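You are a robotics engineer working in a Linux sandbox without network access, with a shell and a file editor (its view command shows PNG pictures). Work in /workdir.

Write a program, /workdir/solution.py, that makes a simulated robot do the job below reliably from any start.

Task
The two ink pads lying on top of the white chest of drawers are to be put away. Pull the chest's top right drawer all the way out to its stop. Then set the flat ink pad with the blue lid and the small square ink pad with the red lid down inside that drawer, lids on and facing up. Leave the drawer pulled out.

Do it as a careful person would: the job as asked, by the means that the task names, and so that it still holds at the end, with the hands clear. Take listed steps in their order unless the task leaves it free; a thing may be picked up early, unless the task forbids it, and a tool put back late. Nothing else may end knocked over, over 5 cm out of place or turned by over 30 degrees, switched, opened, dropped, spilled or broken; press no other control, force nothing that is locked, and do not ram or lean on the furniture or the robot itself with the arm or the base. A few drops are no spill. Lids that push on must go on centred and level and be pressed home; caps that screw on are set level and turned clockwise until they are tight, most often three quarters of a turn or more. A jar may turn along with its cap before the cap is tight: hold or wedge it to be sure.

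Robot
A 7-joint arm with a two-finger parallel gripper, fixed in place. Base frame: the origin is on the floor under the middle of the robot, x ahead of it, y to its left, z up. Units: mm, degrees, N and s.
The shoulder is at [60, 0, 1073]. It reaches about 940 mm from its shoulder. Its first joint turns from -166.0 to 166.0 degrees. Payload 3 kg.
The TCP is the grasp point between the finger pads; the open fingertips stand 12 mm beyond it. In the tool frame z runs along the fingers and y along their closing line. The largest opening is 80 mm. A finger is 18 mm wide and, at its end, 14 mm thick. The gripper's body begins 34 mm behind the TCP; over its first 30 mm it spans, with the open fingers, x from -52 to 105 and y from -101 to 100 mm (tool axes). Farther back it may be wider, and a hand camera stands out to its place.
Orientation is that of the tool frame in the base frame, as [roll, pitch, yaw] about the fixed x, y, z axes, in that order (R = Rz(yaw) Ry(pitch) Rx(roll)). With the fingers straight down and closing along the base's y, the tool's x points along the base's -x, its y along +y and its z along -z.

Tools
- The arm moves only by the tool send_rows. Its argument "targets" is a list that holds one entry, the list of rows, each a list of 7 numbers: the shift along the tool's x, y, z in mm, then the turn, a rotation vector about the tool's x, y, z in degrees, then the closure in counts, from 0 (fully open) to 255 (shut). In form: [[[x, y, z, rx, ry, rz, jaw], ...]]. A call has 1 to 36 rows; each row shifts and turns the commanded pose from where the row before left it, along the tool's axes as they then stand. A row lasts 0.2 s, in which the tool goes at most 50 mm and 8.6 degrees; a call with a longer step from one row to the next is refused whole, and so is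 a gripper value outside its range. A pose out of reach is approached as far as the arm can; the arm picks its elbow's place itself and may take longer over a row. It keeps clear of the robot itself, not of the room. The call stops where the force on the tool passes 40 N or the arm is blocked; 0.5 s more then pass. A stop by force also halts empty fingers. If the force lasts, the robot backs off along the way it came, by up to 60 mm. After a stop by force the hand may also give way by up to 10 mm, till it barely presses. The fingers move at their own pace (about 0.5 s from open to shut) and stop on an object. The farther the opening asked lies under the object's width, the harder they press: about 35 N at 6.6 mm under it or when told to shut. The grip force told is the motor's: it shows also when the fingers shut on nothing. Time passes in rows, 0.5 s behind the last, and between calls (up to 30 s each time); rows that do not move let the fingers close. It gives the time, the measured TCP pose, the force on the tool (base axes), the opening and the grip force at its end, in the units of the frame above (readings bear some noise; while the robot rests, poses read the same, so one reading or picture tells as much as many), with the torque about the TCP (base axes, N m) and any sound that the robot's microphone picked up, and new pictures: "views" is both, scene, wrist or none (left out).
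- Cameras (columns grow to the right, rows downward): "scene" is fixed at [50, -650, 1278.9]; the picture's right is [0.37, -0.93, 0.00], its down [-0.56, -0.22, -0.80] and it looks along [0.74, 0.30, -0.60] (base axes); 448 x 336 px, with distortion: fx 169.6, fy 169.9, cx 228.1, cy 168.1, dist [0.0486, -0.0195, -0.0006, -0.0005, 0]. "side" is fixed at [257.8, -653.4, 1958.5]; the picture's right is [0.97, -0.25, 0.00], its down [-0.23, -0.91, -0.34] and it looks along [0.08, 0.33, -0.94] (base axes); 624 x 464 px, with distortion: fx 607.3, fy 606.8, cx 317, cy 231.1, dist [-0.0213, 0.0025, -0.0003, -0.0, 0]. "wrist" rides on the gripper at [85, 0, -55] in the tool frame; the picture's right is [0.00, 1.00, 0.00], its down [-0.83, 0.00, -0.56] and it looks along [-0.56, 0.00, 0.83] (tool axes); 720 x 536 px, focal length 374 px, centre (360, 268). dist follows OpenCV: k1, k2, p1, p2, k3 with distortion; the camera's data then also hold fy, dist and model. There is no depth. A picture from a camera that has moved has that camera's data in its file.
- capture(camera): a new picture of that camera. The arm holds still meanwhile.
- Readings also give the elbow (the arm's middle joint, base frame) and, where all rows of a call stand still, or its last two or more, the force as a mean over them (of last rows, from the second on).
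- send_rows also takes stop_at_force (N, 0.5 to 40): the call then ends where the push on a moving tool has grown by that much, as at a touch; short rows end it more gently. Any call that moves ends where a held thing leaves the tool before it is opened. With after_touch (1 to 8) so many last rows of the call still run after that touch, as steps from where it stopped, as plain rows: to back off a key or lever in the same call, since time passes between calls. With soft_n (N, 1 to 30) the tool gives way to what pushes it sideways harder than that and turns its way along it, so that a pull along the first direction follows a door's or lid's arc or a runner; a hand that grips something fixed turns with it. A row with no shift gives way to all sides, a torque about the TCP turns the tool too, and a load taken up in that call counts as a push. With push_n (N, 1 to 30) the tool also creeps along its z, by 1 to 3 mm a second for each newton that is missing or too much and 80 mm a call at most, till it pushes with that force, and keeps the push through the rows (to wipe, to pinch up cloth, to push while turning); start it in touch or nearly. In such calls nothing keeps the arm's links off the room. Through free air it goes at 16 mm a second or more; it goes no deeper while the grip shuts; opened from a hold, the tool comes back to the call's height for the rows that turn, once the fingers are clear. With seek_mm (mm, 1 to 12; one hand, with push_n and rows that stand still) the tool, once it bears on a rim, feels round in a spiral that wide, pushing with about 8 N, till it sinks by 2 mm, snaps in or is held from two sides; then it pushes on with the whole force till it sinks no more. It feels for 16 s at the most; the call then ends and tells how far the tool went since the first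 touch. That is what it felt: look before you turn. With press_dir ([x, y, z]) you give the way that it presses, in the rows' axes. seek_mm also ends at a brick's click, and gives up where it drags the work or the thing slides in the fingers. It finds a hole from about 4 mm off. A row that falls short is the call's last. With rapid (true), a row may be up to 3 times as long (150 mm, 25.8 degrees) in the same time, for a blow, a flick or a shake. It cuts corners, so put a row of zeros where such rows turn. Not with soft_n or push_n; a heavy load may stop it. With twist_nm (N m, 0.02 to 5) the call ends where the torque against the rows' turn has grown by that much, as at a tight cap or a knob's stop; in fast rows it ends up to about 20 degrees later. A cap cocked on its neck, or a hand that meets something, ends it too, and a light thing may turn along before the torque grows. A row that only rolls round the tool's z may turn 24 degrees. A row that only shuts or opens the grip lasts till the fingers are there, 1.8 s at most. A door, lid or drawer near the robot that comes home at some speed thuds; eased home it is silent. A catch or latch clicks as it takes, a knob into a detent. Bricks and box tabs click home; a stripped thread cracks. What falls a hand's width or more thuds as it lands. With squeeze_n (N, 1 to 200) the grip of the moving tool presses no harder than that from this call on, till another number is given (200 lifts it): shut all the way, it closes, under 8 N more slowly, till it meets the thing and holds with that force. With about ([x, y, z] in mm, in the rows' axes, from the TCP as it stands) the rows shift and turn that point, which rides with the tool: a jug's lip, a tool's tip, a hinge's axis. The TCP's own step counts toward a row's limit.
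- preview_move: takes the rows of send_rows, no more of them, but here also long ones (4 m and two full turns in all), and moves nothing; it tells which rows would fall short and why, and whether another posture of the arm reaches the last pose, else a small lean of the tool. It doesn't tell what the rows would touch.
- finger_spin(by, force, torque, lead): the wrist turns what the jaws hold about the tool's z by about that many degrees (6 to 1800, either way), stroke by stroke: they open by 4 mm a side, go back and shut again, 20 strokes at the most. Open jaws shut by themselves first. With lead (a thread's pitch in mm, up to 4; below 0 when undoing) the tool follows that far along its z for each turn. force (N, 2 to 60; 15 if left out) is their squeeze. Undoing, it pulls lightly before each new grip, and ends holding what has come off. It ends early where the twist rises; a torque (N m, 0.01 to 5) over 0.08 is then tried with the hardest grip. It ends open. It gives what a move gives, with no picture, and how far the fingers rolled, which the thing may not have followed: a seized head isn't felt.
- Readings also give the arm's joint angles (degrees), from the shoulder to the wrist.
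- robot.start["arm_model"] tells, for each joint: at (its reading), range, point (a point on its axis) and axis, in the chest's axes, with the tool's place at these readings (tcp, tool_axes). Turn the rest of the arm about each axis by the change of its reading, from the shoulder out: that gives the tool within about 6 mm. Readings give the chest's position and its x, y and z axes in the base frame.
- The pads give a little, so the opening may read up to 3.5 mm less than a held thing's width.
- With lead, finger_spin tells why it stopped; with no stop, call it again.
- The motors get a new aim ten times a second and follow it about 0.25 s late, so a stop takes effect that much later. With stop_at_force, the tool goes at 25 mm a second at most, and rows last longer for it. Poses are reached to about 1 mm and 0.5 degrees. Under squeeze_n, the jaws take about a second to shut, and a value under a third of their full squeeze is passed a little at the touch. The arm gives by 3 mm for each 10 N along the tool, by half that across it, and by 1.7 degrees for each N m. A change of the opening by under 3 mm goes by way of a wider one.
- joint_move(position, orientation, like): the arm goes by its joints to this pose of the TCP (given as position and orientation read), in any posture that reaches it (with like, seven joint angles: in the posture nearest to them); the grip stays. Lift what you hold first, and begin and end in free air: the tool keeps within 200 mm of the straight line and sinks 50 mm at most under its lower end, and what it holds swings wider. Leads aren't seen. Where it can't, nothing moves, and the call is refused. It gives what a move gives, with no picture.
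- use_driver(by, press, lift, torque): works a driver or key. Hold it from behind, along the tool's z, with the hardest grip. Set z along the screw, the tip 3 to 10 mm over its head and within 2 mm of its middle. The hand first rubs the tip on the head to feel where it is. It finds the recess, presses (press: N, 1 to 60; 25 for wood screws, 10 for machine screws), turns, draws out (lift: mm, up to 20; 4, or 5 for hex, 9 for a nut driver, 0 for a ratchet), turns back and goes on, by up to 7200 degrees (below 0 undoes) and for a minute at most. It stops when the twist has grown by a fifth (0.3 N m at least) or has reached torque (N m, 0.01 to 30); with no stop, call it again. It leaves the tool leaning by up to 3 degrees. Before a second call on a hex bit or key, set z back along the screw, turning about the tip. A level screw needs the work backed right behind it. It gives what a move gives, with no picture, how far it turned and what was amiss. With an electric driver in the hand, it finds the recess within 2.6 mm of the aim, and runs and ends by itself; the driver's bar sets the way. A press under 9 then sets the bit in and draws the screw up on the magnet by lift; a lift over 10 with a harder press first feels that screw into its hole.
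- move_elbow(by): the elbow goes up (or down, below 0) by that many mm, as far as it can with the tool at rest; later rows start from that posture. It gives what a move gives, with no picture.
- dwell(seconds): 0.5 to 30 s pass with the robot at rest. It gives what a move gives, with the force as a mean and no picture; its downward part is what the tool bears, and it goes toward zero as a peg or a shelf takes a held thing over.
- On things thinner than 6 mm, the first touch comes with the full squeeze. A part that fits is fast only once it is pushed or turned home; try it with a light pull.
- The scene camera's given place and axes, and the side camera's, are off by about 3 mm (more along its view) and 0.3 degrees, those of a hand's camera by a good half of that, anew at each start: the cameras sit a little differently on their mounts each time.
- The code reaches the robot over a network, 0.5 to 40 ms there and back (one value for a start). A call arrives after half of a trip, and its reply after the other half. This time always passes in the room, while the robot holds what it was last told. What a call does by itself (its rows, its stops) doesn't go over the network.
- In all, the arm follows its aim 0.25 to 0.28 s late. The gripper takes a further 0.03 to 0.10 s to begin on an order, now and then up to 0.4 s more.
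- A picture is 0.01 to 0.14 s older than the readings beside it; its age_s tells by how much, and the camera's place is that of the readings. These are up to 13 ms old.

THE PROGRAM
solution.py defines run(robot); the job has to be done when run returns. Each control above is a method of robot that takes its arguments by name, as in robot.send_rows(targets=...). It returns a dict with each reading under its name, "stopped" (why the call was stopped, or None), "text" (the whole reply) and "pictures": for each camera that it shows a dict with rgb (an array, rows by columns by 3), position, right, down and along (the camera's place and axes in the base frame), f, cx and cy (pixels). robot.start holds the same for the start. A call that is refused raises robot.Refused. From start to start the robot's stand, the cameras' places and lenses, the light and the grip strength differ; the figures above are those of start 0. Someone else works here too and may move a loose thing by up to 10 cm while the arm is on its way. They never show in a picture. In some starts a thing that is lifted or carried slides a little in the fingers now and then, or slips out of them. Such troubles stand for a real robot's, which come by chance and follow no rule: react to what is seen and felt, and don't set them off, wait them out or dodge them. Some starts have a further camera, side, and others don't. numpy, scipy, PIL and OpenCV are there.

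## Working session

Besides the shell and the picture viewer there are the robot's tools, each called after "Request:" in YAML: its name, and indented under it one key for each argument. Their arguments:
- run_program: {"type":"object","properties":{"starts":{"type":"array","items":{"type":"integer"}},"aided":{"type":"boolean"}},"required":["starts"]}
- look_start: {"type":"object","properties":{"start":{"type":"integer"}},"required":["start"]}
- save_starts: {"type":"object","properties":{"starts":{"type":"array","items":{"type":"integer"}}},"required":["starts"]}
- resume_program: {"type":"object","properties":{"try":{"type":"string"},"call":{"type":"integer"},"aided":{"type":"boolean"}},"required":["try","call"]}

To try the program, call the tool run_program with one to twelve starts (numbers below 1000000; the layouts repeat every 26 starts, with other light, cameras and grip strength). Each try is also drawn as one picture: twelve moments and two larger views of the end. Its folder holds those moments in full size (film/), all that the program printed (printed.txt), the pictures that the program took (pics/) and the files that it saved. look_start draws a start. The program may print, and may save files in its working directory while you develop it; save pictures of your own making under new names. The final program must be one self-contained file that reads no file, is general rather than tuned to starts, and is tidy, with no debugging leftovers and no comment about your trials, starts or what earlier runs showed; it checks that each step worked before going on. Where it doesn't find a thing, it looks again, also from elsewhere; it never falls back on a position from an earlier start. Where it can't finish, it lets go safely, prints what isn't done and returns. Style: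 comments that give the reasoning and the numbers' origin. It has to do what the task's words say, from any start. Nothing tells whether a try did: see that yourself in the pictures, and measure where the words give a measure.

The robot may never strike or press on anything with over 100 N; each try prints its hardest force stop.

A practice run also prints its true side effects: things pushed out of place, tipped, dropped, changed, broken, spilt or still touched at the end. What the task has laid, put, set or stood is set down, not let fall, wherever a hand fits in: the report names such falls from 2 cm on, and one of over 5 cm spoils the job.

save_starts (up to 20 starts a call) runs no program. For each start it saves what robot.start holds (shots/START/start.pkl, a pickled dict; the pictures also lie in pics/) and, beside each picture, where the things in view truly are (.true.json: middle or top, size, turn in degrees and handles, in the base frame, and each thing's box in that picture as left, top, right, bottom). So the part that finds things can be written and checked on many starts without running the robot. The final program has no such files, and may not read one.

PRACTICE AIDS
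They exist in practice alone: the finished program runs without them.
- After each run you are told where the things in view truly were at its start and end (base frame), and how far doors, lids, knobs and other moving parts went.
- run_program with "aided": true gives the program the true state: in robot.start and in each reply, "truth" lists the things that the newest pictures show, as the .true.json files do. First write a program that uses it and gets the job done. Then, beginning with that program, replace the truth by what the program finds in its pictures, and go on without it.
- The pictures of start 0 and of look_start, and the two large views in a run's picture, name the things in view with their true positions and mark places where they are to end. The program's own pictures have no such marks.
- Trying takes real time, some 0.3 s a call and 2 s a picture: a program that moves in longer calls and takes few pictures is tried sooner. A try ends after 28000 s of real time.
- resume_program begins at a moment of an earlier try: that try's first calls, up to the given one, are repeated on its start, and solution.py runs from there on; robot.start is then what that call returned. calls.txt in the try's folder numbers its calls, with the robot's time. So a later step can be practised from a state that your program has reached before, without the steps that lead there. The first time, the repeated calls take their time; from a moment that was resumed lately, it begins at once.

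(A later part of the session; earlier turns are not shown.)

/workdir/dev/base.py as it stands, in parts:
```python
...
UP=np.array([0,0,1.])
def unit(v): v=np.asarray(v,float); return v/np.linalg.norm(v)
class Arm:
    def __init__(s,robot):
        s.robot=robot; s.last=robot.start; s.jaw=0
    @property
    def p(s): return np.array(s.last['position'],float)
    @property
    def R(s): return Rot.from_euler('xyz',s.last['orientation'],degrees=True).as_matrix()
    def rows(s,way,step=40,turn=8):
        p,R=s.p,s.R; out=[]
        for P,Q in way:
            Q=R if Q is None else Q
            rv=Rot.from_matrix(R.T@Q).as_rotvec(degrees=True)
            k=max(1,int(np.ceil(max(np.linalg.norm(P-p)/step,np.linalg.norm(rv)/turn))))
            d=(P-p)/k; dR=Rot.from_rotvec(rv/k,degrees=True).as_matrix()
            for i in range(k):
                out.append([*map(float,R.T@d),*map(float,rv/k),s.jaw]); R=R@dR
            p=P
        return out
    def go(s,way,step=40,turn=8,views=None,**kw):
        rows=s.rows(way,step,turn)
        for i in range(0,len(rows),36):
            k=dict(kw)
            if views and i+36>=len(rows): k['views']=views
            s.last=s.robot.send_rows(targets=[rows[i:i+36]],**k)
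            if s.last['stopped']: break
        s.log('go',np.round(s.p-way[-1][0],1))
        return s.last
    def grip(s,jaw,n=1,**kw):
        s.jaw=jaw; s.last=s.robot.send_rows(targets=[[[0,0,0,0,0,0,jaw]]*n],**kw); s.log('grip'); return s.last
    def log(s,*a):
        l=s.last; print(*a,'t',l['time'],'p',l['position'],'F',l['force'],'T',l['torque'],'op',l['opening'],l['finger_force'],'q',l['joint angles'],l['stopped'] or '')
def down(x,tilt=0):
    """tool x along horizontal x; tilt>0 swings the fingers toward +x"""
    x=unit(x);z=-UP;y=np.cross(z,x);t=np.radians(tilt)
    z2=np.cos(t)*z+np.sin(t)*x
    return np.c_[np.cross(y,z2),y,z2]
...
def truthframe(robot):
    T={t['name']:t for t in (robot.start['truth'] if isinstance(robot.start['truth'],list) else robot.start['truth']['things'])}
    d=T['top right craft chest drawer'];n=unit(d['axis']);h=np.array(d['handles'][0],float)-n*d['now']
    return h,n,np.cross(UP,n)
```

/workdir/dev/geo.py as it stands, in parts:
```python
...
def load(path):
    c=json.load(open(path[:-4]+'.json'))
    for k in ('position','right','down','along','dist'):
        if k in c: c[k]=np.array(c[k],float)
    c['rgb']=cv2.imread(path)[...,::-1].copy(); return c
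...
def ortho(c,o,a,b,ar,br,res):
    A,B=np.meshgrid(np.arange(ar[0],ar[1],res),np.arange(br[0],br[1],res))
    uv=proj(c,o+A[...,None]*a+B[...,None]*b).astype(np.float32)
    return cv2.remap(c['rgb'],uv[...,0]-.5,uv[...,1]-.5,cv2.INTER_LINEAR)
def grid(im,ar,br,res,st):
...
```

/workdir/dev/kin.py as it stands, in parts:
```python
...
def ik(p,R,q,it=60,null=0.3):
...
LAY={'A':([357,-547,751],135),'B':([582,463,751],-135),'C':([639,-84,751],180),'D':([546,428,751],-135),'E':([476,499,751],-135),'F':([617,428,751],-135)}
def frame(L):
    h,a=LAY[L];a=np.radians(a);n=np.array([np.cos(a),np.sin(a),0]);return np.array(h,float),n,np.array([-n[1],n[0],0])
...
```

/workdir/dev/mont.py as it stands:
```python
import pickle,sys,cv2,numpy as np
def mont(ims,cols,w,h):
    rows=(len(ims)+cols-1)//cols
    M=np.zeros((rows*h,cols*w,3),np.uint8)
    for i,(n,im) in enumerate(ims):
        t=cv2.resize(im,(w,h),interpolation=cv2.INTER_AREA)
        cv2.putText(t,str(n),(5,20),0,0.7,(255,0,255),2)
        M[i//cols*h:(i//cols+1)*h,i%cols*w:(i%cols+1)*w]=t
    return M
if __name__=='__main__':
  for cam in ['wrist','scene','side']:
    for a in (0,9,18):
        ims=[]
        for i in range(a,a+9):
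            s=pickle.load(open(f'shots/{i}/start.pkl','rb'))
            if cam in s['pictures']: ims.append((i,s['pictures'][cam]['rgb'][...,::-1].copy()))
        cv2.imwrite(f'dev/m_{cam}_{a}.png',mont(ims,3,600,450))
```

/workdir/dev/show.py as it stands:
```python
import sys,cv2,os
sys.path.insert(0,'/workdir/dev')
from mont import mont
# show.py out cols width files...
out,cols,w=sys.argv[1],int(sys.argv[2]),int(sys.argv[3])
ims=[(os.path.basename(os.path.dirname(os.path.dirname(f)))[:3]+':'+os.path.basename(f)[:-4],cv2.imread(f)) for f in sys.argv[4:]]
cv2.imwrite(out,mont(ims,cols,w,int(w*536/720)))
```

View /workdir/dev/v.png

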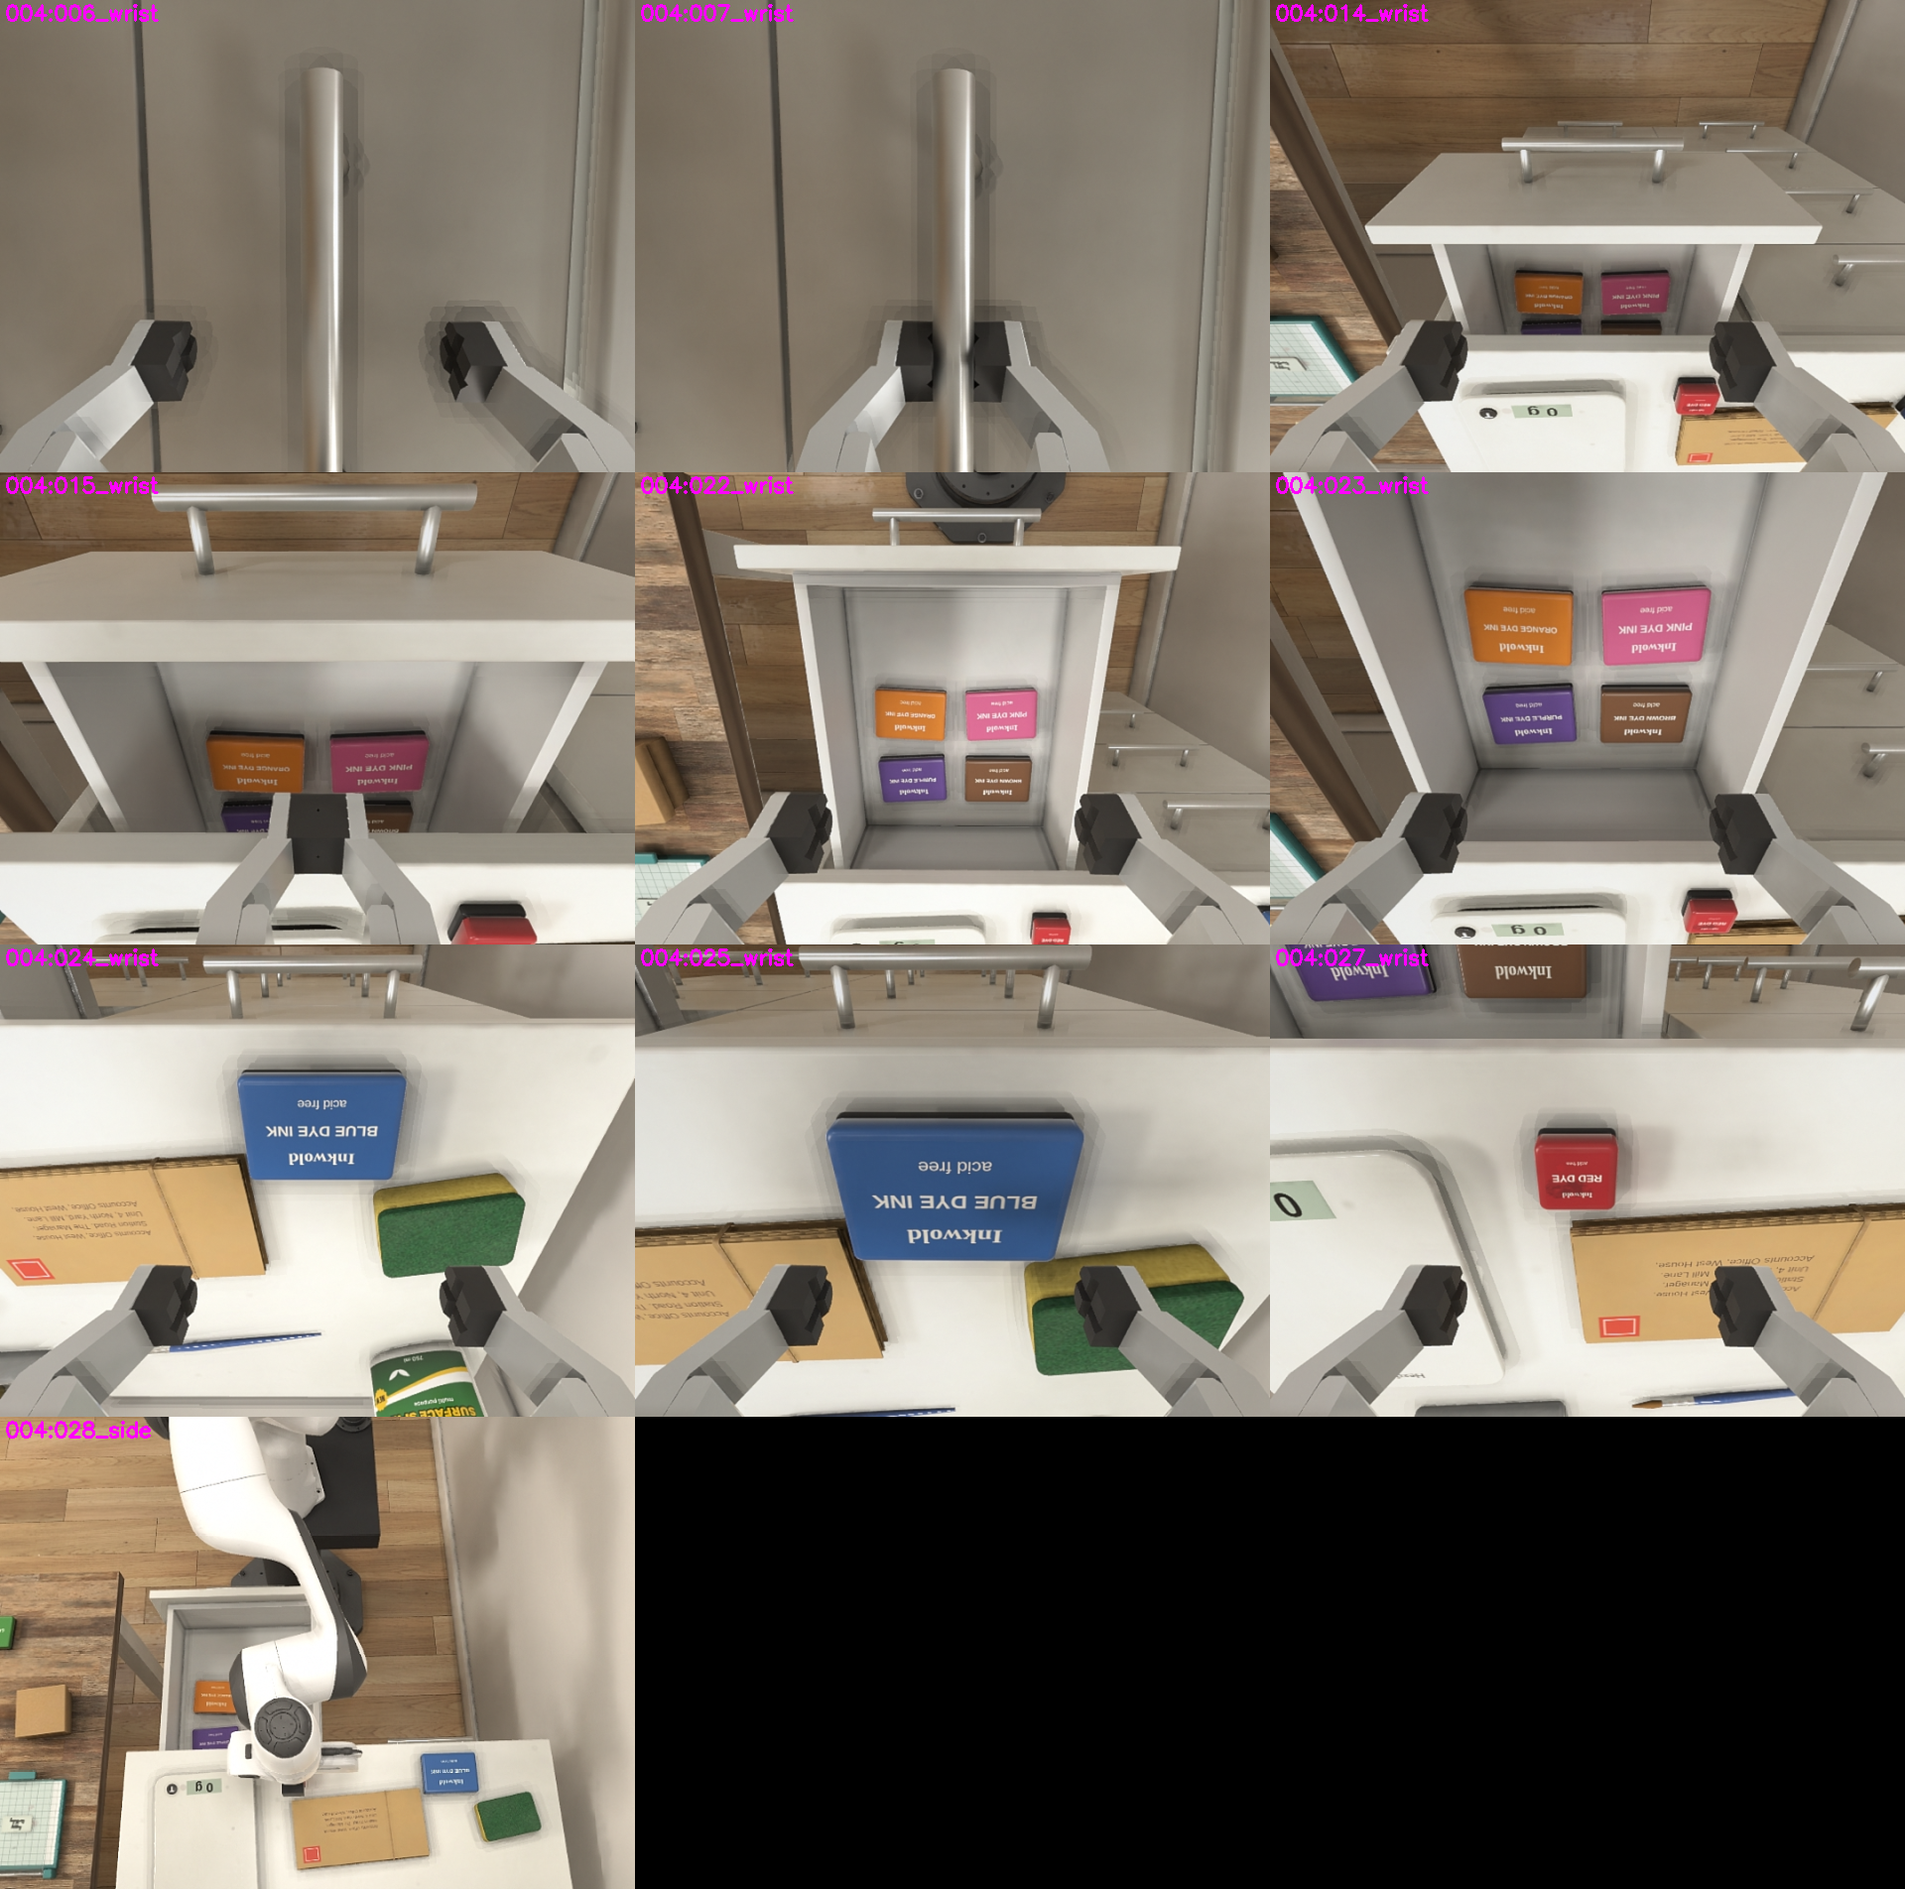

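```bash
cd /workdir; python3 - <<'E'
import sys;sys.path.insert(0,'dev')
from geo import *
h=np.array([639,-84,0.]);n=np.array([-1,0,0.]);r=np.array([0,-1,0.]);U=np.array([0,0,1.])
c=load('runs/004_start2/pics/022_wrist.png'); c2=load('runs/004_start2/pics/023_wrist.png');c3=load('runs/004_start2/pics/014_wrist.png');c4=load('runs/004_start2/pics/015_wrist.png')
R=(-210,210);N=(-140,370)
a=grid(ortho(c,h+699*U,r,n,R,N,.7),R,N,.7,50)
b=grid(ortho(c,h+820*U,r,n,R,N,.7),R,N,.7,50)
d=grid(ortho(c,h+837*U,r,n,R,N,.7),R,N,.7,50)
cv2.imwrite('dev/v.png',np.hstack([a,b,d]))
from scipy.ndimage import gaussian_filter1d as g
from scipy.signal import find_peaks
def edges(p,x0,res,th=3):
    d=g(p,1.5,order=1)/res; k,_=find_peaks(abs(d),height=th); return [(round(x0+res*i,1),int(d[i])) for i in k]
for z in (805,815,825):
  for cc in (c,c2):
    print(z,edges(ortho(cc,h+z*U,r,n,(-200,200),(120,150),.5).mean((0,2)),-200,.5,12))
for z in (699,):
  for cc in (c,c2):
    print(z,edges(ortho(cc,h+z*U,r,n,(-150,150),(180,200),.5).mean((0,2)),-150,.5,2))
for z in (699,815,837):
    print(z,edges(ortho(c,h+z*U,r,n,(-10,10),(150,400),.5).mean((1,2)),150,.5,2))
for z in (833,837,841):
  for cc in (c3,c4):
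    print(z,edges(ortho(cc,h+z*U,r,n,(-10,10),(50,120),.5).mean((1,2)),50,.5,4))
E
```

```text
805 [(np.float64(-149.0), 56), (np.float64(-137.0), -20), (np.float64(103.0), -19), (np.float64(136.5), 33), (np.float64(148.5), -67)]
805 [(np.float64(-147.5), 47), (np.float64(-135.5), -22), (np.float64(73.0), 12), (np.float64(88.0), -19), (np.float64(135.0), 36), (np.float64(147.0), -72), (np.float64(185.5), 14), (np.float64(198.5), -14)]
815 [(np.float64(-144.5), 56), (np.float64(-132.5), -20), (np.float64(99.5), -18), (np.float64(132.5), 35), (np.float64(144.0), -69)]
815 [(np.float64(-140.0), 46), (np.float64(-129.0), -23), (np.float64(83.5), -19), (np.float64(128.5), 37), (np.float64(139.5), -74), (np.float64(176.0), 15), (np.float64(188.5), -16)]
825 [(np.float64(-139.5), 57), (np.float64(-128.5), -20), (np.float64(96.5), -19), (np.float64(128.5), 35), (np.float64(139.5), -70)]
825 [(np.float64(-132.5), 47), (np.float64(-122.0), -23), (np.float64(79.0), -20), (np.float64(121.5), 38), (np.float64(132.0), -75), (np.float64(166.5), 15), (np.float64(178.5), -13)]
699 [(np.float64(-143.5), -4), (np.float64(-140.0), -4), (np.float64(-136.5), 5), (np.float64(-128.0), 4), (np.float64(-125.5), 4), (np.float64(125.5), -3), (np.float64(135.5), -16), (np.float64(138.0), 9), (np.float64(141.5), 4)]
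699 [(np.float64(-140.5), -5), (np.float64(-138.5), 2), (np.float64(-137.0), -3), (np.float64(-135.5), 7), (np.float64(-131.0), 3), (np.float64(-126.0), 4), (np.float64(124.5), -3), (np.float64(129.5), -2), (np.float64(135.5), -14), (np.float64(138.0), 6)]
699 [(np.float64(159.5), 2), (np.float64(258.5), -3), (np.float64(263.5), -6), (np.float64(265.5), 3), (np.float64(271.0), -7), (np.float64(273.0), 5), (np.float64(276.0), 18), (np.float64(279.0), -12), (np.float64(289.5), -4), (np.float64(291.5), 2), (np.float64(294.5), 18), (np.float64(297.0), 10), (np.float64(322.5), -61), (np.float64(327.0), 5), (np.float64(346.5), 25), (np.float64(352.0), 45), (np.float64(354.0), -29), (np.float64(357.0), -13), (np.float64(360.5), -38), (np.float64(365.0), -2), (np.float64(376.0), 4), (np.float64(383.0), 5), (np.float64(395.0), -40)]
815 [(np.float64(178.5), 7), (np.float64(182.0), 2), (np.float64(189.0), 2), (np.float64(261.0), -3), (np.float64(264.5), -5), (np.float64(266.5), 2), (np.float64(270.0), -7), (np.float64(274.0), 17), (np.float64(276.0), -13), (np.float64(283.0), -5), (np.float64(287.5), 21), (np.float64(307.5), -67), (np.float64(311.0), 5), (np.float64(325.0), 27), (np.float64(329.0), 44), (np.float64(331.0), -28), (np.float64(335.5), -41), (np.float64(339.0), -2), (np.float64(345.5), 3), (np.float64(352.0), 5), (np.float64(354.5), 2), (np.float64(360.5), -40)]
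837 [(np.float64(185.0), 9), (np.float64(188.0), 3), (np.float64(194.5), 2), (np.float64(261.5), -2), (np.float64(265.0), -5), (np.float64(266.5), 3), (np.float64(270.0), -7), (np.float64(273.5), 17), (np.float64(275.5), -13), (np.float64(282.0), -6), (np.float64(286.0), 22), (np.float64(305.0), -69), (np.float64(308.0), 5), (np.float64(321.0), 27), (np.float64(325.0), 44), (np.float64(326.5), -28), (np.float64(330.5), -42), (np.float64(334.0), -2), (np.float64(339.5), 3), (np.float64(346.0), 4), (np.float64(348.5), 2), (np.float64(354.0), -40)]
833 [(np.float64(52.5), 7), (np.float64(83.0), 35), (np.float64(100.5), -37)]
833 [(np.float64(82.5), 14), (np.float64(99.5), -21)]
837 [(np.float64(56.0), 8), (np.float64(86.0), 35), (np.float64(103.0), -37)]
837 [(np.float64(51.0), 4), (np.float64(60.0), 4), (np.float64(84.5), 15), (np.float64(100.5), -21)]
841 [(np.float64(59.5), 8), (np.float64(89.0), 34), (np.float64(105.5), -38)]
841 [(np.float64(51.5), 15), (np.float64(63.0), 4), (np.float64(86.5), 15), (np.float64(102.0), -21)]
```

View /workdir/dev/v.png

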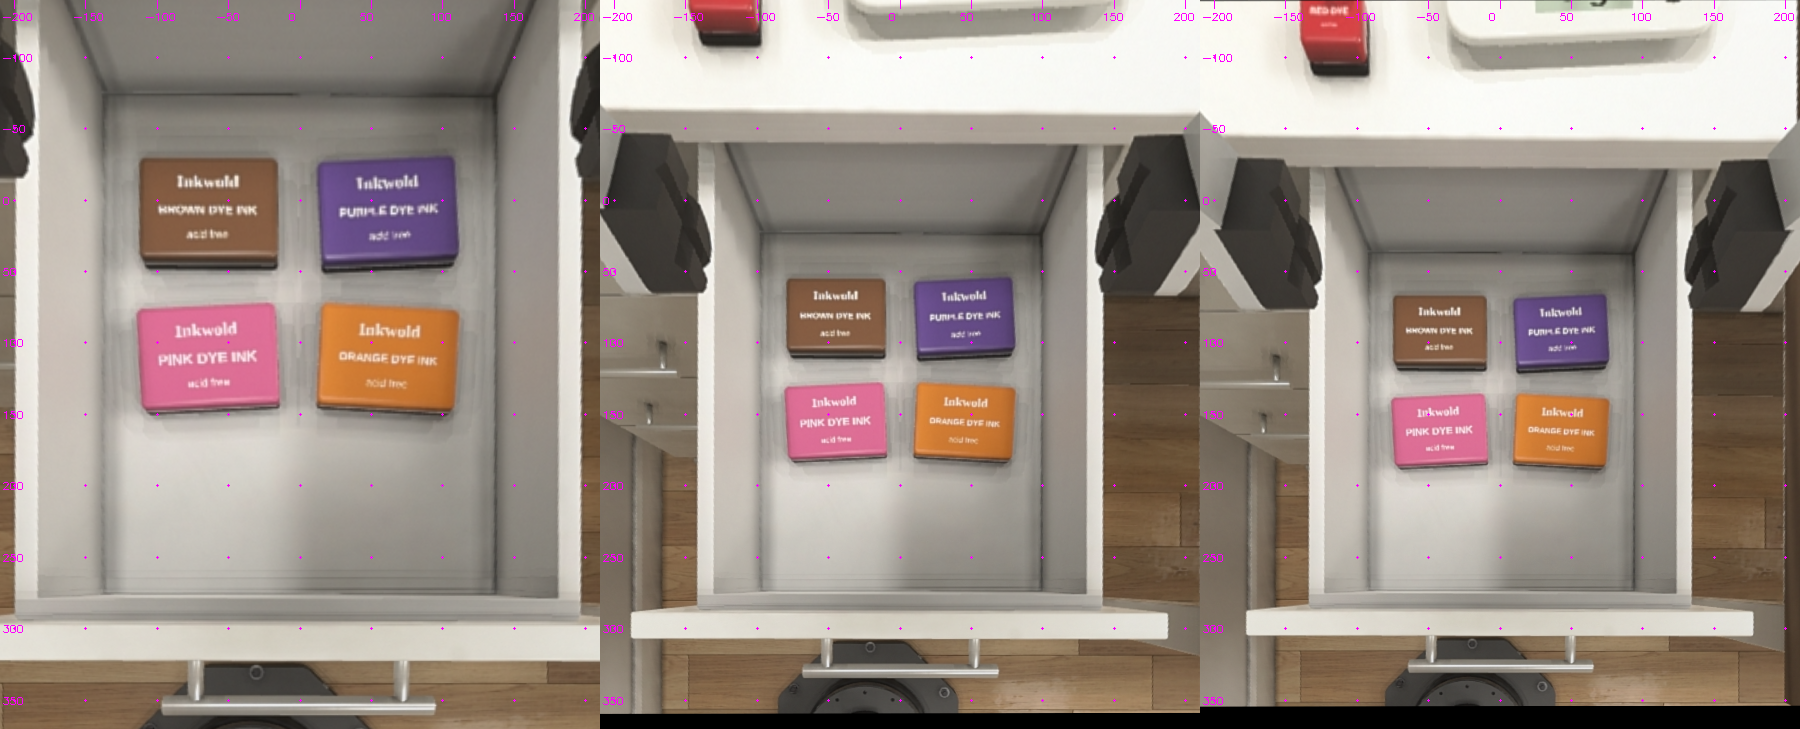

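```bash
cd /workdir; tail -6 runs/004_start7/calls.txt; cat > dev/t1.py <<'E'
from kin import *
from base import down
np.set_printoptions(precision=0,suppress=True,linewidth=200)
for L in LAY:
    h,n,r=frame(L);W=lambda a,b,z: h+a*n+b*r+(z-h[2])*np.array([0,0,1.])
    S=np.array([60,0,1073.])
    print(L,'shoulder',(S-h)@n,(S-h)@r)
    for name,p,R,j7 in [('slide',W(-83,-374,892),down(n,-20),0),('blue+r',W(-45,-330,874),down(r),-90),('red',W(-81,-104,874),down(-n),-180),('place',W(208,-20,712),down(-n),-180),('place',W(208,20,712),down(-n),-180)]:
        az=np.degrees(np.arctan2(p[1],p[0]-60))
        q,e=ik(p,R,[az,30,0,100,0,50,j7],null=0)
        print('  ',name,q,round(e,1))
E
cd dev; python3 t1.py
```

```text
17 45.2 s send_rows
18 46.4 s send_rows
19 49.5 s send_rows
20 50.3 s send_rows
21 51.0 s send_rows
22 51.1 s capture
A shoulder 596.7981233214462 -176.77669529663683
   slide [-21.  33.  -8. 106.  -5.  22.  22.] 0.0
   blue+r [-30.  33.  -2. 102.   2.  45. -78.] 0.0
   red [ -52.   36.    1.   96.   -1.   48. -186.] 0.0
   place [ -68.   31.    0.  146.   -5.    2. -198.] 0.0
   place [ -74.   32.    1.  144.   -6.    4. -202.] 0.0
B shoulder 696.5001794687493 -41.71930009000636
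   slide [74. 62. -8. 54. -2. 46. 27.] 0.0
   blue+r [ 68.  63.  -3.  48.   3.  69. -70.] 0.0
   red [  50.   57.   -1.   59.    1.   64. -176.] 0.0
   place [  42.   36.    0.  134.   -1.   10. -182.] 0.0
   place [  37.   36.    1.  133.   -2.   11. -186.] 0.0
C shoulder 579.0 -83.99999999999993
   slide [ 34.  36. -11. 101.  -6.  26.  31.] 0.0
   blue+r [ 25.  35.  -3.  99.   3.  46. -70.] 0.0
   red [   2.   33.   -0.  102.    0.   45. -178.] 0.0
   place [ -10.   30.   -0.  154.   -3.   -3. -188.] 0.0
   place [ -16.   30.   -0.  152.   -4.   -2. -192.] 0.0
D shoulder 646.2955980045044 -41.01219330881983
   slide [78. 50. -9. 76. -3. 37. 30.] 0.0
   blue+r [ 70.  49.  -4.  73.   3.  58. -69.] 0.0
   red [  51.   45.   -1.   81.    1.   54. -175.] 0.0
   place [  42.   32.    0.  143.   -1.    4. -182.] 0.0
   place [  36.   33.    0.  143.   -2.    5. -187.] 0.0
E shoulder 647.002704785691 58.68986283848337
   slide [ 83.  64. -11.  51.  -2.  50.  35.] 0.0
   blue+r [ 77.  63.  -5.  49.   4.  68. -62.] 0.0
   red [  59.   48.   -2.   75.    2.   57. -168.] 0.0
   place [  56.   33.   -0.  142.    2.    5. -172.] 0.0
   place [  50.   33.   -0.  143.    1.    5. -176.] 0.0
F shoulder 696.5001794687493 -91.21677477306471
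   slide [71. 56. -7. 65. -2. 41. 24.] 0.0
   blue+r [ 65.  57.  -3.  59.   3.  64. -73.] 0.0
   red [  46.   57.   -0.   60.    0.   63. -179.] 0.0
   place [  36.   36.    1.  133.   -2.   11. -187.] 0.0
   place [  31.   36.    1.  132.   -3.   12. -191.] 0.0
```

```bash
cd /workdir; python3 - <<'E'
s=open('dev/base.py').read()
s=s.replace("s.robot=robot; s.last=robot.start; s.jaw=0","s.robot=robot; s.last=robot.start; s.jaw=0; s.cp,s.cR=s.p,s.R")
s=s.replace("p,R=s.p,s.R; out=[]","p,R=s.cp,s.cR; out=[]")
s=s.replace("            p=P\n        return out","            p=P\n        s.end=p,R\n        return out")
s=s.replace("        s.log('go'","        s.cp,s.cR=(s.p,s.R) if s.last['stopped'] or 'push_n' in kw or np.linalg.norm(s.p-s.end[0])>12 else s.end\n        s.log('go'")
s=s.replace("l['stopped'] or '')","(l['stopped'] or '')[:70],l.get('sound',''),set(l)-KEYS or '')")
s=s.replace("class Arm:","KEYS={'stopped','text','time','position','orientation','force','torque','opening','finger_force','joint angles','elbow','chest position','chest axes','pictures','truth',\"joints allow a turn about the tool's z of\"}\nclass Arm:")
s+='''
def tell(A,h,n,r,*names):
    for t in A.last['truth']:
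        if any(k in t['name'] for k in names):
            c=np.array(t['centre'])-h; print('   ',t['name'],round(c@n,1),round(c@r,1),t['centre'][2],t.get('yaw'),t.get('tilt'))
'''
open('dev/base.py','w').write(s)
E
cat dev/base.py > solution.py; cat >> solution.py <<'E'
def run(robot):
    h,n,r=truthframe(robot); A=Arm(robot)
    W=lambda a,b,z: h+a*n+b*r+(z-h[2])*UP
    T=lambda *k: tell(A,h,n,r,*(k or ('blue','red')))
    J=lambda mm: int(round(255*(1-mm/80)))
    R=down(n,-22)
    A.jaw=J(30)
    A.go([(W(-60,-374,950),R)],views='wrist'); T()
    A.go([(W(-80,-374,905),R)],step=15)
    A.go([(W(-80,-374,885),R)],step=2,stop_at_force=3,views='wrist'); T()
    A.grip(A.jaw,3,push_n=5)
    A.cp=A.p
    A.go([(A.cp+36*n,R)],step=4,push_n=5,press_dir=list(R.T@-UP),views='wrist'); T()
    A.go([(A.cp+45*r,R)],step=4,push_n=5,press_dir=list(R.T@-UP),views='wrist'); T()
    A.go([(A.cp+40*UP,R)],step=15)
    A.jaw=0
    A.go([(W(-20,-300,960),down(r))],views='wrist'); T()
    b=[np.array(t['centre']) for t in A.last['truth'] if t['name']=='blue ink pad'][0]
    b[2]=874.5
    A.go([(b+35*UP,down(r))],views='wrist',step=20)
    A.go([(b,down(r))],stop_at_force=5,step=5)
    A.grip(255,views='wrist');T()
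    A.go([(b+30*UP,None)],step=10,views='wrist');T()
    A.go([(W(-70,-200,905),down(r)),(W(-70,0,905),down(-n)),(W(205,-15,905),down(-n))],step=25,views='wrist');T()
    A.go([(W(205,-15,735),None)],step=10,stop_at_force=6,views='wrist');T()
    A.go([(W(205,-15,705),None)],step=2,stop_at_force=3,views='wrist');T()
    A.grip(0,views='wrist');T()
    A.go([(A.cp+35*UP,None)],step=10,views='wrist');T()
    A.go([(W(205,0,900),None)],step=25,views='both');T()
E
```

```text
(no output)
```

Request:
resume_program:
  try: "runs/004_start7"
  call: 18
  aided: true

```text
start 7: the program ran to its end; ended at 92 s after 18 calls; force stops 0; side effects: none; picture: runs/005_start7/film.png
truly, at the start (base frame, mm): top right craft chest drawer middle [609.0, 632.0, 735.0], slid to 0.0 (shut 0.0, open 343.0); blue ink pad middle [270.0, 822.0, 867.0], turned -45.0 degrees; red ink cube middle [460.0, 629.0, 867.0], turned -45.0 degrees; red ink cube lid middle [460.0, 629.0, 874.0], turned -45.0 degrees; kitchen scale tare button middle [620.0, 493.0, 879.0], slid to -0.0 (shut 0.0, open 2.0); kitchen scale middle [636.0, 594.0, 869.0], turned -42.0 degrees
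truly, at the end (base frame, mm): top right craft chest drawer middle [366.0, 389.0, 735.0], slid to 343.0 (shut 0.0, open 343.0); blue ink pad middle [318.0, 363.0, 707.0], turned 45.0 degrees; top right craft chest drawer inside top [407.0, 429.0, 699.0], turned -45.0 degrees; red ink cube middle [460.0, 629.0, 867.0], turned -45.0 degrees; blue ink pad lid middle [318.0, 363.0, 713.0], turned 45.0 degrees; orange ink pad lid middle [438.0, 376.0, 713.0], turned -48.0 degrees; pink ink pad lid middle [352.0, 462.0, 713.0], turned -42.0 degrees; orange ink pad middle [438.0, 376.0, 707.0], turned -48.0 degrees; pink ink pad middle [352.0, 462.0, 707.0], turned -42.0 degrees; purple ink pad lid middle [509.0, 447.0, 713.0], turned -42.0 degrees; brown ink pad lid middle [423.0, 533.0, 713.0], turned -45.0 degrees; brown ink pad middle [423.0, 533.0, 707.0], turned -45.0 degrees; red ink cube lid middle [460.0, 629.0, 874.0], turned -45.0 degrees; kitchen scale tare button middle [620.0, 493.0, 879.0], slid to -0.0 (shut 0.0, open 2.0); kitchen scale middle [636.0, 594.0, 869.0], turned -42.0 degrees; gift box lid middle [697.0, 187.0, 816.0], turned -39.0 degrees
truly, parts that move: top right craft chest drawer slides from 0 (shut) to 343 (open) mm: 0 at the start, 0 to 343 on the way, 343 at the end; kitchen scale tare button slides from 0 (shut) to 2 (open) mm: -0 at the start, -0 to -0 on the way, -0 at the end; second right craft chest drawer slides from 0 (shut) to 343 (open) mm: 0 at the start, 0 to 0 on the way, 0 at the end; top left craft chest drawer slides from 0 (shut) to 343 (open) mm: 0 at the start, 0 to 0 on the way, 0 at the end; third right craft chest drawer slides from 0 (shut) to 343 (open) mm: 0 at the start, 0 to 0 on the way, 0 at the end; stamp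 press lid turns from 0 (shut) to 178 (open) degrees: -0 at the start, -0 to -0 on the way, -0 at the end; second left craft chest drawer slides from 0 (shut) to 343 (open) mm: 0 at the start, 0 to 0 on the way, 0 at the end
874.0 -45.0 0
    red ink cube lid -81.3 -103.2 874.0 -45.0 0
go [ 0.3  0.2 -2.9] t 71.6 p [277.3, 766.2, 901.6] F [0.3, 0.9, -0.9] T [0.0, 0.0, 0.01] op 67.4 37.1 q [70.5, 62.7, 8.0, 45.1, -7.2, 72.9, -58.2]   
    blue ink pad -48.7 -329.5 897.0 -45.0 0
    red ink cube -81.3 -103.2 867.0 -45.0 0
    blue ink pad lid -48.7 -329.5 903.0 -45.0 0
    red ink cube lid -81.3 -103.2 874.0 -45.0 0
go [-1.2 -2.4 -1.2] t 78.1 p [318.8, 361.8, 903.8] F [0.3, -0.8, 0.4] T [-0.01, 0.04, -0.02] op 67.4 36.9 q [25.9, -0.4, 28.6, 147.5, 0.3, 33.2, -170.1]   
    blue ink pad 208.6 -14.1 899.0 45.0 0
    red ink cube -81.3 -103.2 867.0 -45.0 0
    blue ink pad lid 208.6 -14.1 905.0 45.0 0
    red ink cube lid -81.3 -103.2 874.0 -45.0 0
go [-2.7 -2.1 -1.5] t 85.5 p [317.3, 362.1, 733.5] F [0.9, -0.1, -0.9] T [-0.01, 0.03, -0.02] op 67.4 37.4 q [39.9, 29.6, 9.3, 142.2, -28.0, 10.0, -149.2]   
    blue ink pad 208.6 -15.6 729.0 45.0 0
    red ink cube -81.3 -103.2 867.0 -45.0 0
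    blue ink pad lid 208.6 -15.6 735.0 45.0 0
    red ink cube lid -81.3 -103.2 874.0 -45.0 0
go [-2.3 -1.5 18.4] t 87.5 p [317.7, 362.7, 723.4] F [-0.9, -0.2, 1.0] T [-0.01, -0.01, 0.03] op 67.2 35.5 q [41.0, 31.5, 8.0, 141.3, -28.9, 8.9, -148.2] stopped in row 7: the force on the tool changed by as much as was aske  {'stopped in row 7'}
    blue ink pad 207.2 -15.6 707.0 45.0 0
    red ink cube -81.3 -103.2 867.0 -45.0 0
    blue ink pad lid 207.2 -15.6 713.0 45.0 0
    red ink cube lid -81.3 -103.2 874.0 -45.0 0
grip t 88.5 p [317.4, 362.5, 723.4] F [1.7, -0.1, 0.3] T [0.0, -0.04, -0.01] op 79.8 0.1 q [41.1, 31.4, 8.0, 141.4, -29.0, 8.8, -148.2]   {'mean force'}
    blue ink pad 207.2 -15.6 707.0 45.0 0
    red ink cube -81.3 -103.2 867.0 -45.0 0
    blue ink pad lid 207.2 -15.6 713.0 45.0 0
    red ink cube lid -81.3 -103.2 874.0 -45.0 0
go [-0.5  0.   0.1] t 89.8 p [317.2, 362.7, 758.5] F [0.9, 0.8, -0.7] T [0.01, 0.02, 0.03] op 79.8 0.0 q [36.3, 25.3, 13.3, 143.9, -26.4, 13.0, -150.6]   
    blue ink pad 207.2 -15.6 707.0 45.0 0
    red ink cube -81.3 -103.2 867.0 -45.0 0
    blue ink pad lid 207.2 -15.6 713.0 45.0 0
    red ink cube lid -81.3 -103.2 874.0 -45.0 0
go [-1.  -0.6  1. ] t 91.6 p [329.6, 353.0, 901.0] F [1.0, -0.4, -0.9] T [0.01, -0.01, -0.01] op 79.8 0.0 q [21.7, 0.0, 31.0, 147.7, 0.0, 32.7, -172.1]   
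    blue ink pad 207.2 -15.6 707.0 45.0 0
    red ink cube -81.3 -103.2 867.0 -45.0 0
    blue ink pad lid 207.2 -15.6 713.0 45.0 0
    red ink cube lid -81.3 -103.2 874.0 -45.0 0
```

```bash
cd /workdir; head -32 runs/005_start7/printed.txt | grep -v 'red ink' | cut -c1-200; P=runs/005_start7/pics; python3 dev/show.py dev/v.png 4 480 $(ls $P/*wrist.png | tail -n +2 | head -16)
```

```text
go [-0.5  2.  -1.3] t 50.7 p [253.0, 807.4, 948.7] F [0.0, -0.5, 1.3] T [0.01, -0.03, -0.01] op 29.9 0.1 q [89.6, 52.9, -18.0, 63.9, 1.9, 46.2, 35.0]   
    blue ink pad -83.4 -374.1 867.0 -45.0 0
    blue ink pad lid -83.4 -374.1 874.0 -45.0 0
go [ 0.1  0.8 -1.2] t 52.1 p [267.7, 820.4, 903.8] F [0.6, -0.4, -0.4] T [-0.01, 0.04, 0.01] op 29.9 0.1 q [86.8, 61.0, -16.8, 55.6, 2.4, 46.1, 34.7]   
go [0.8 1.7 9.5] t 54.1 p [268.4, 821.3, 894.5] F [-0.4, -0.8, 0.4] T [0.01, 0.05, 0.01] op 29.9 0.1 q [86.6, 62.2, -16.6, 54.9, 2.4, 45.7, 34.8] stopped in row 7: the force on the tool changed by as 
    blue ink pad -84.1 -374.8 867.0 -45.0 0
    blue ink pad lid -84.1 -374.8 874.0 -45.0 0
grip t 55.2 p [269.6, 821.7, 894.4] F [-1.4, 0.1, 4.1] T [-0.03, 0.01, 0.03] op 29.8 0.1 q [86.4, 62.4, -16.6, 54.7, 2.4, 45.6, 34.8]   {'mean force'}
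go [0.8 0.9 0.1] t 57.6 p [244.9, 797.1, 894.5] F [0.3, 0.6, 3.7] T [0.06, 0.08, -0.03] op 29.8 0.1 q [90.4, 54.2, -17.5, 70.0, 1.1, 38.9, 36.3]   
    blue ink pad -50.2 -373.4 867.0 -45.0 0
    blue ink pad lid -49.4 -374.1 874.0 -45.0 0
go [-0.9 -0.2 -0.1] t 60.5 p [275.8, 765.1, 894.4] F [-0.8, 1.4, 4.8] T [-0.03, -0.07, 0.0] op 29.7 0.0 q [88.4, 48.8, -16.9, 79.8, 1.2, 33.9, 33.0]   
    blue ink pad -48.7 -329.5 867.0 -45.0 0
    blue ink pad lid -48.7 -329.5 874.0 -45.0 0
go [ 0.  -0.1 -3.6] t 61.7 p [275.8, 765.0, 930.8] F [0.7, 0.0, -0.3] T [0.08, -0.05, -0.03] op 29.8 0.1 q [88.7, 45.7, -17.3, 79.4, 0.5, 37.7, 33.2]   
go [-0.4 -0.7 -2.8] t 64.7 p [277.1, 724.1, 957.2] F [-0.1, 0.2, 0.5] T [-0.01, -0.01, 0.0] op 79.6 0.2 q [68.0, 45.5, 8.1, 67.5, -6.2, 67.5, -58.6]   
    blue ink pad -48.7 -329.5 867.0 -45.0 0
    blue ink pad lid -48.7 -329.5 874.0 -45.0 0
go [-1.  -1.  -3.7] t 66.2 p [276.0, 765.0, 905.8] F [-0.1, 0.0, -0.6] T [0.01, -0.01, -0.01] op 79.6 0.1 q [70.7, 61.7, 7.7, 46.2, -7.0, 72.8, -58.2]   
go [-0.1 -0.6 -2.1] t 68.2 p [276.9, 765.4, 872.4] F [0.4, -0.9, 1.3] T [0.03, -0.08, 0.01] op 79.5 0.1 q [70.6, 64.0, 7.7, 47.0, -7.3, 69.5, -58.0]   
grip t 69.7 p [276.7, 765.4, 872.4] F [-1.4, -0.9, 2.9] T [0.04, -0.13, -0.05] op 67.4 36.6 q [70.5, 64.0, 7.7, 47.0, -7.3, 69.6, -58.0]   {'mean force'}
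    blue ink pad -48.0 -330.2 868.0 -45.0 0
```

View /workdir/dev/v.png

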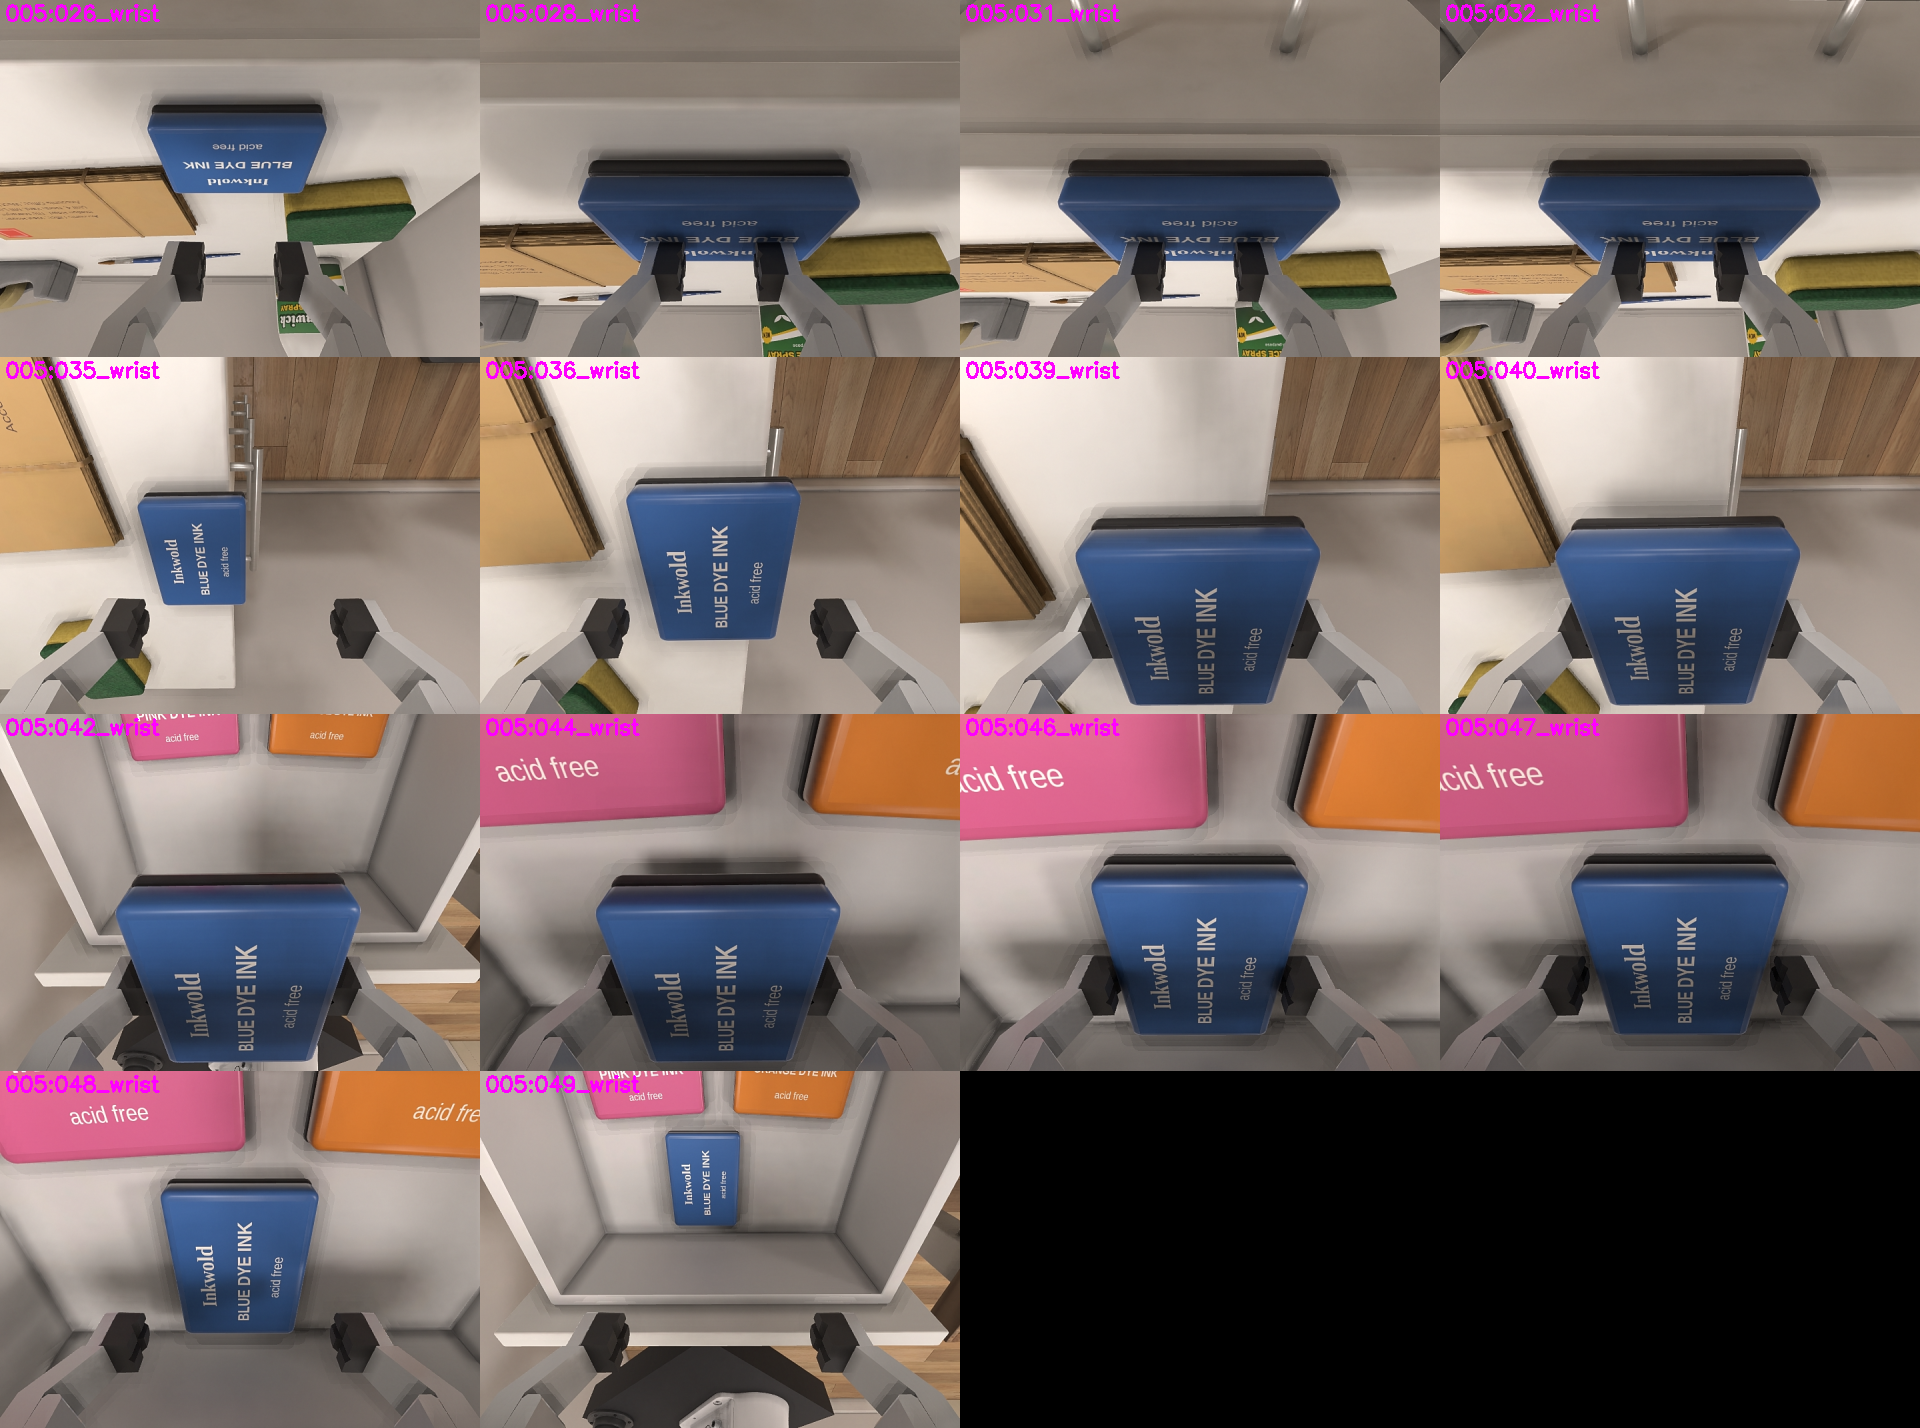

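```bash
cd /workdir; ls runs/005_start7/film; python3 -c "
import cv2
im=cv2.imread('runs/005_start7/film.png');print(im.shape);cv2.imwrite('dev/v.png',im[-int(im.shape[0]*.45):])"; cat runs/005_start7/calls.txt | tail -8
```

```text
00_0s.png
01_8s.png
02_21s.png
03_28s.png
04_41s.png
05_47s.png
06_61s.png
07_66s.png
08_72s.png
09_78s.png
10_92s.png
11_92s.png
(1000, 1280, 3)
29 69.7 s send_rows
30 71.6 s send_rows
31 78.1 s send_rows
32 85.5 s send_rows
33 87.5 s send_rows
34 88.5 s send_rows
35 89.8 s send_rows
36 91.6 s send_rows
```

View /workdir/dev/v.png

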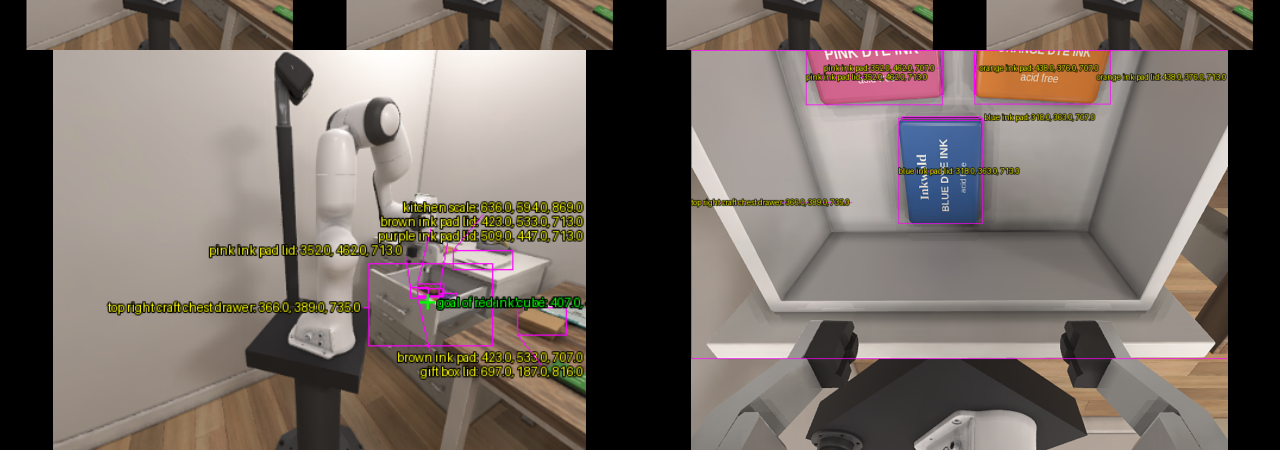

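```bash
cd /workdir; cat dev/base.py > solution.py; cat >> solution.py <<'E'
def run(robot):
    h,n,r=truthframe(robot); A=Arm(robot)
    W=lambda a,b,z: h+a*n+b*r+(z-h[2])*UP
    T=lambda *k: tell(A,h,n,r,*(k or ('blue','red')))
    J=lambda mm: int(round(255*(1-mm/80)))
    R=down(-n)
    # lid only
    A.go([(W(205,-15,725),R)],step=5)
    A.grip(255)
    A.go([(W(205,-15,740),R)],step=5,views='wrist');T('blue')
    A.go([(W(205,-15,715),R)],step=2,stop_at_force=3,views='wrist');T('blue')
    A.grip(0)
    A.go([(W(205,-15,745),R),(W(205,25,745),R)],step=10)
    A.go([(W(205,25,720),R)],step=2,stop_at_force=3)
    A.grip(0,3,push_n=5);A.cp=A.p
    A.go([(A.cp-50*r,R)],step=4,push_n=5,views='wrist');T('blue')
    A.go([(A.cp+20*UP,R),(W(200,0,930),R),(W(-81,-104,930),R)],step=30,views='wrist');T('red')
    A.jaw=J(58)
    A.go([(W(-81,-104,895),R)],step=15)
    A.go([(W(-81,-104,874.5),R)],stop_at_force=5,step=5)
    A.grip(255,views='wrist');T('red')
    A.go([(W(-81,-104,905),R)],step=15,views='wrist');T('red')
    A.go([(W(-81,0,905),R),(W(200,15,905),R),(W(200,15,750),R)],step=30,views='wrist');T('red')
    A.go([(W(200,15,705),None)],step=3,stop_at_force=3,views='wrist');T('red')
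    A.grip(J(52))
    A.go([(A.cp+35*UP,None),(W(200,0,900),None)],step=20,views='both');T()
E
```

```text
(no output)
```

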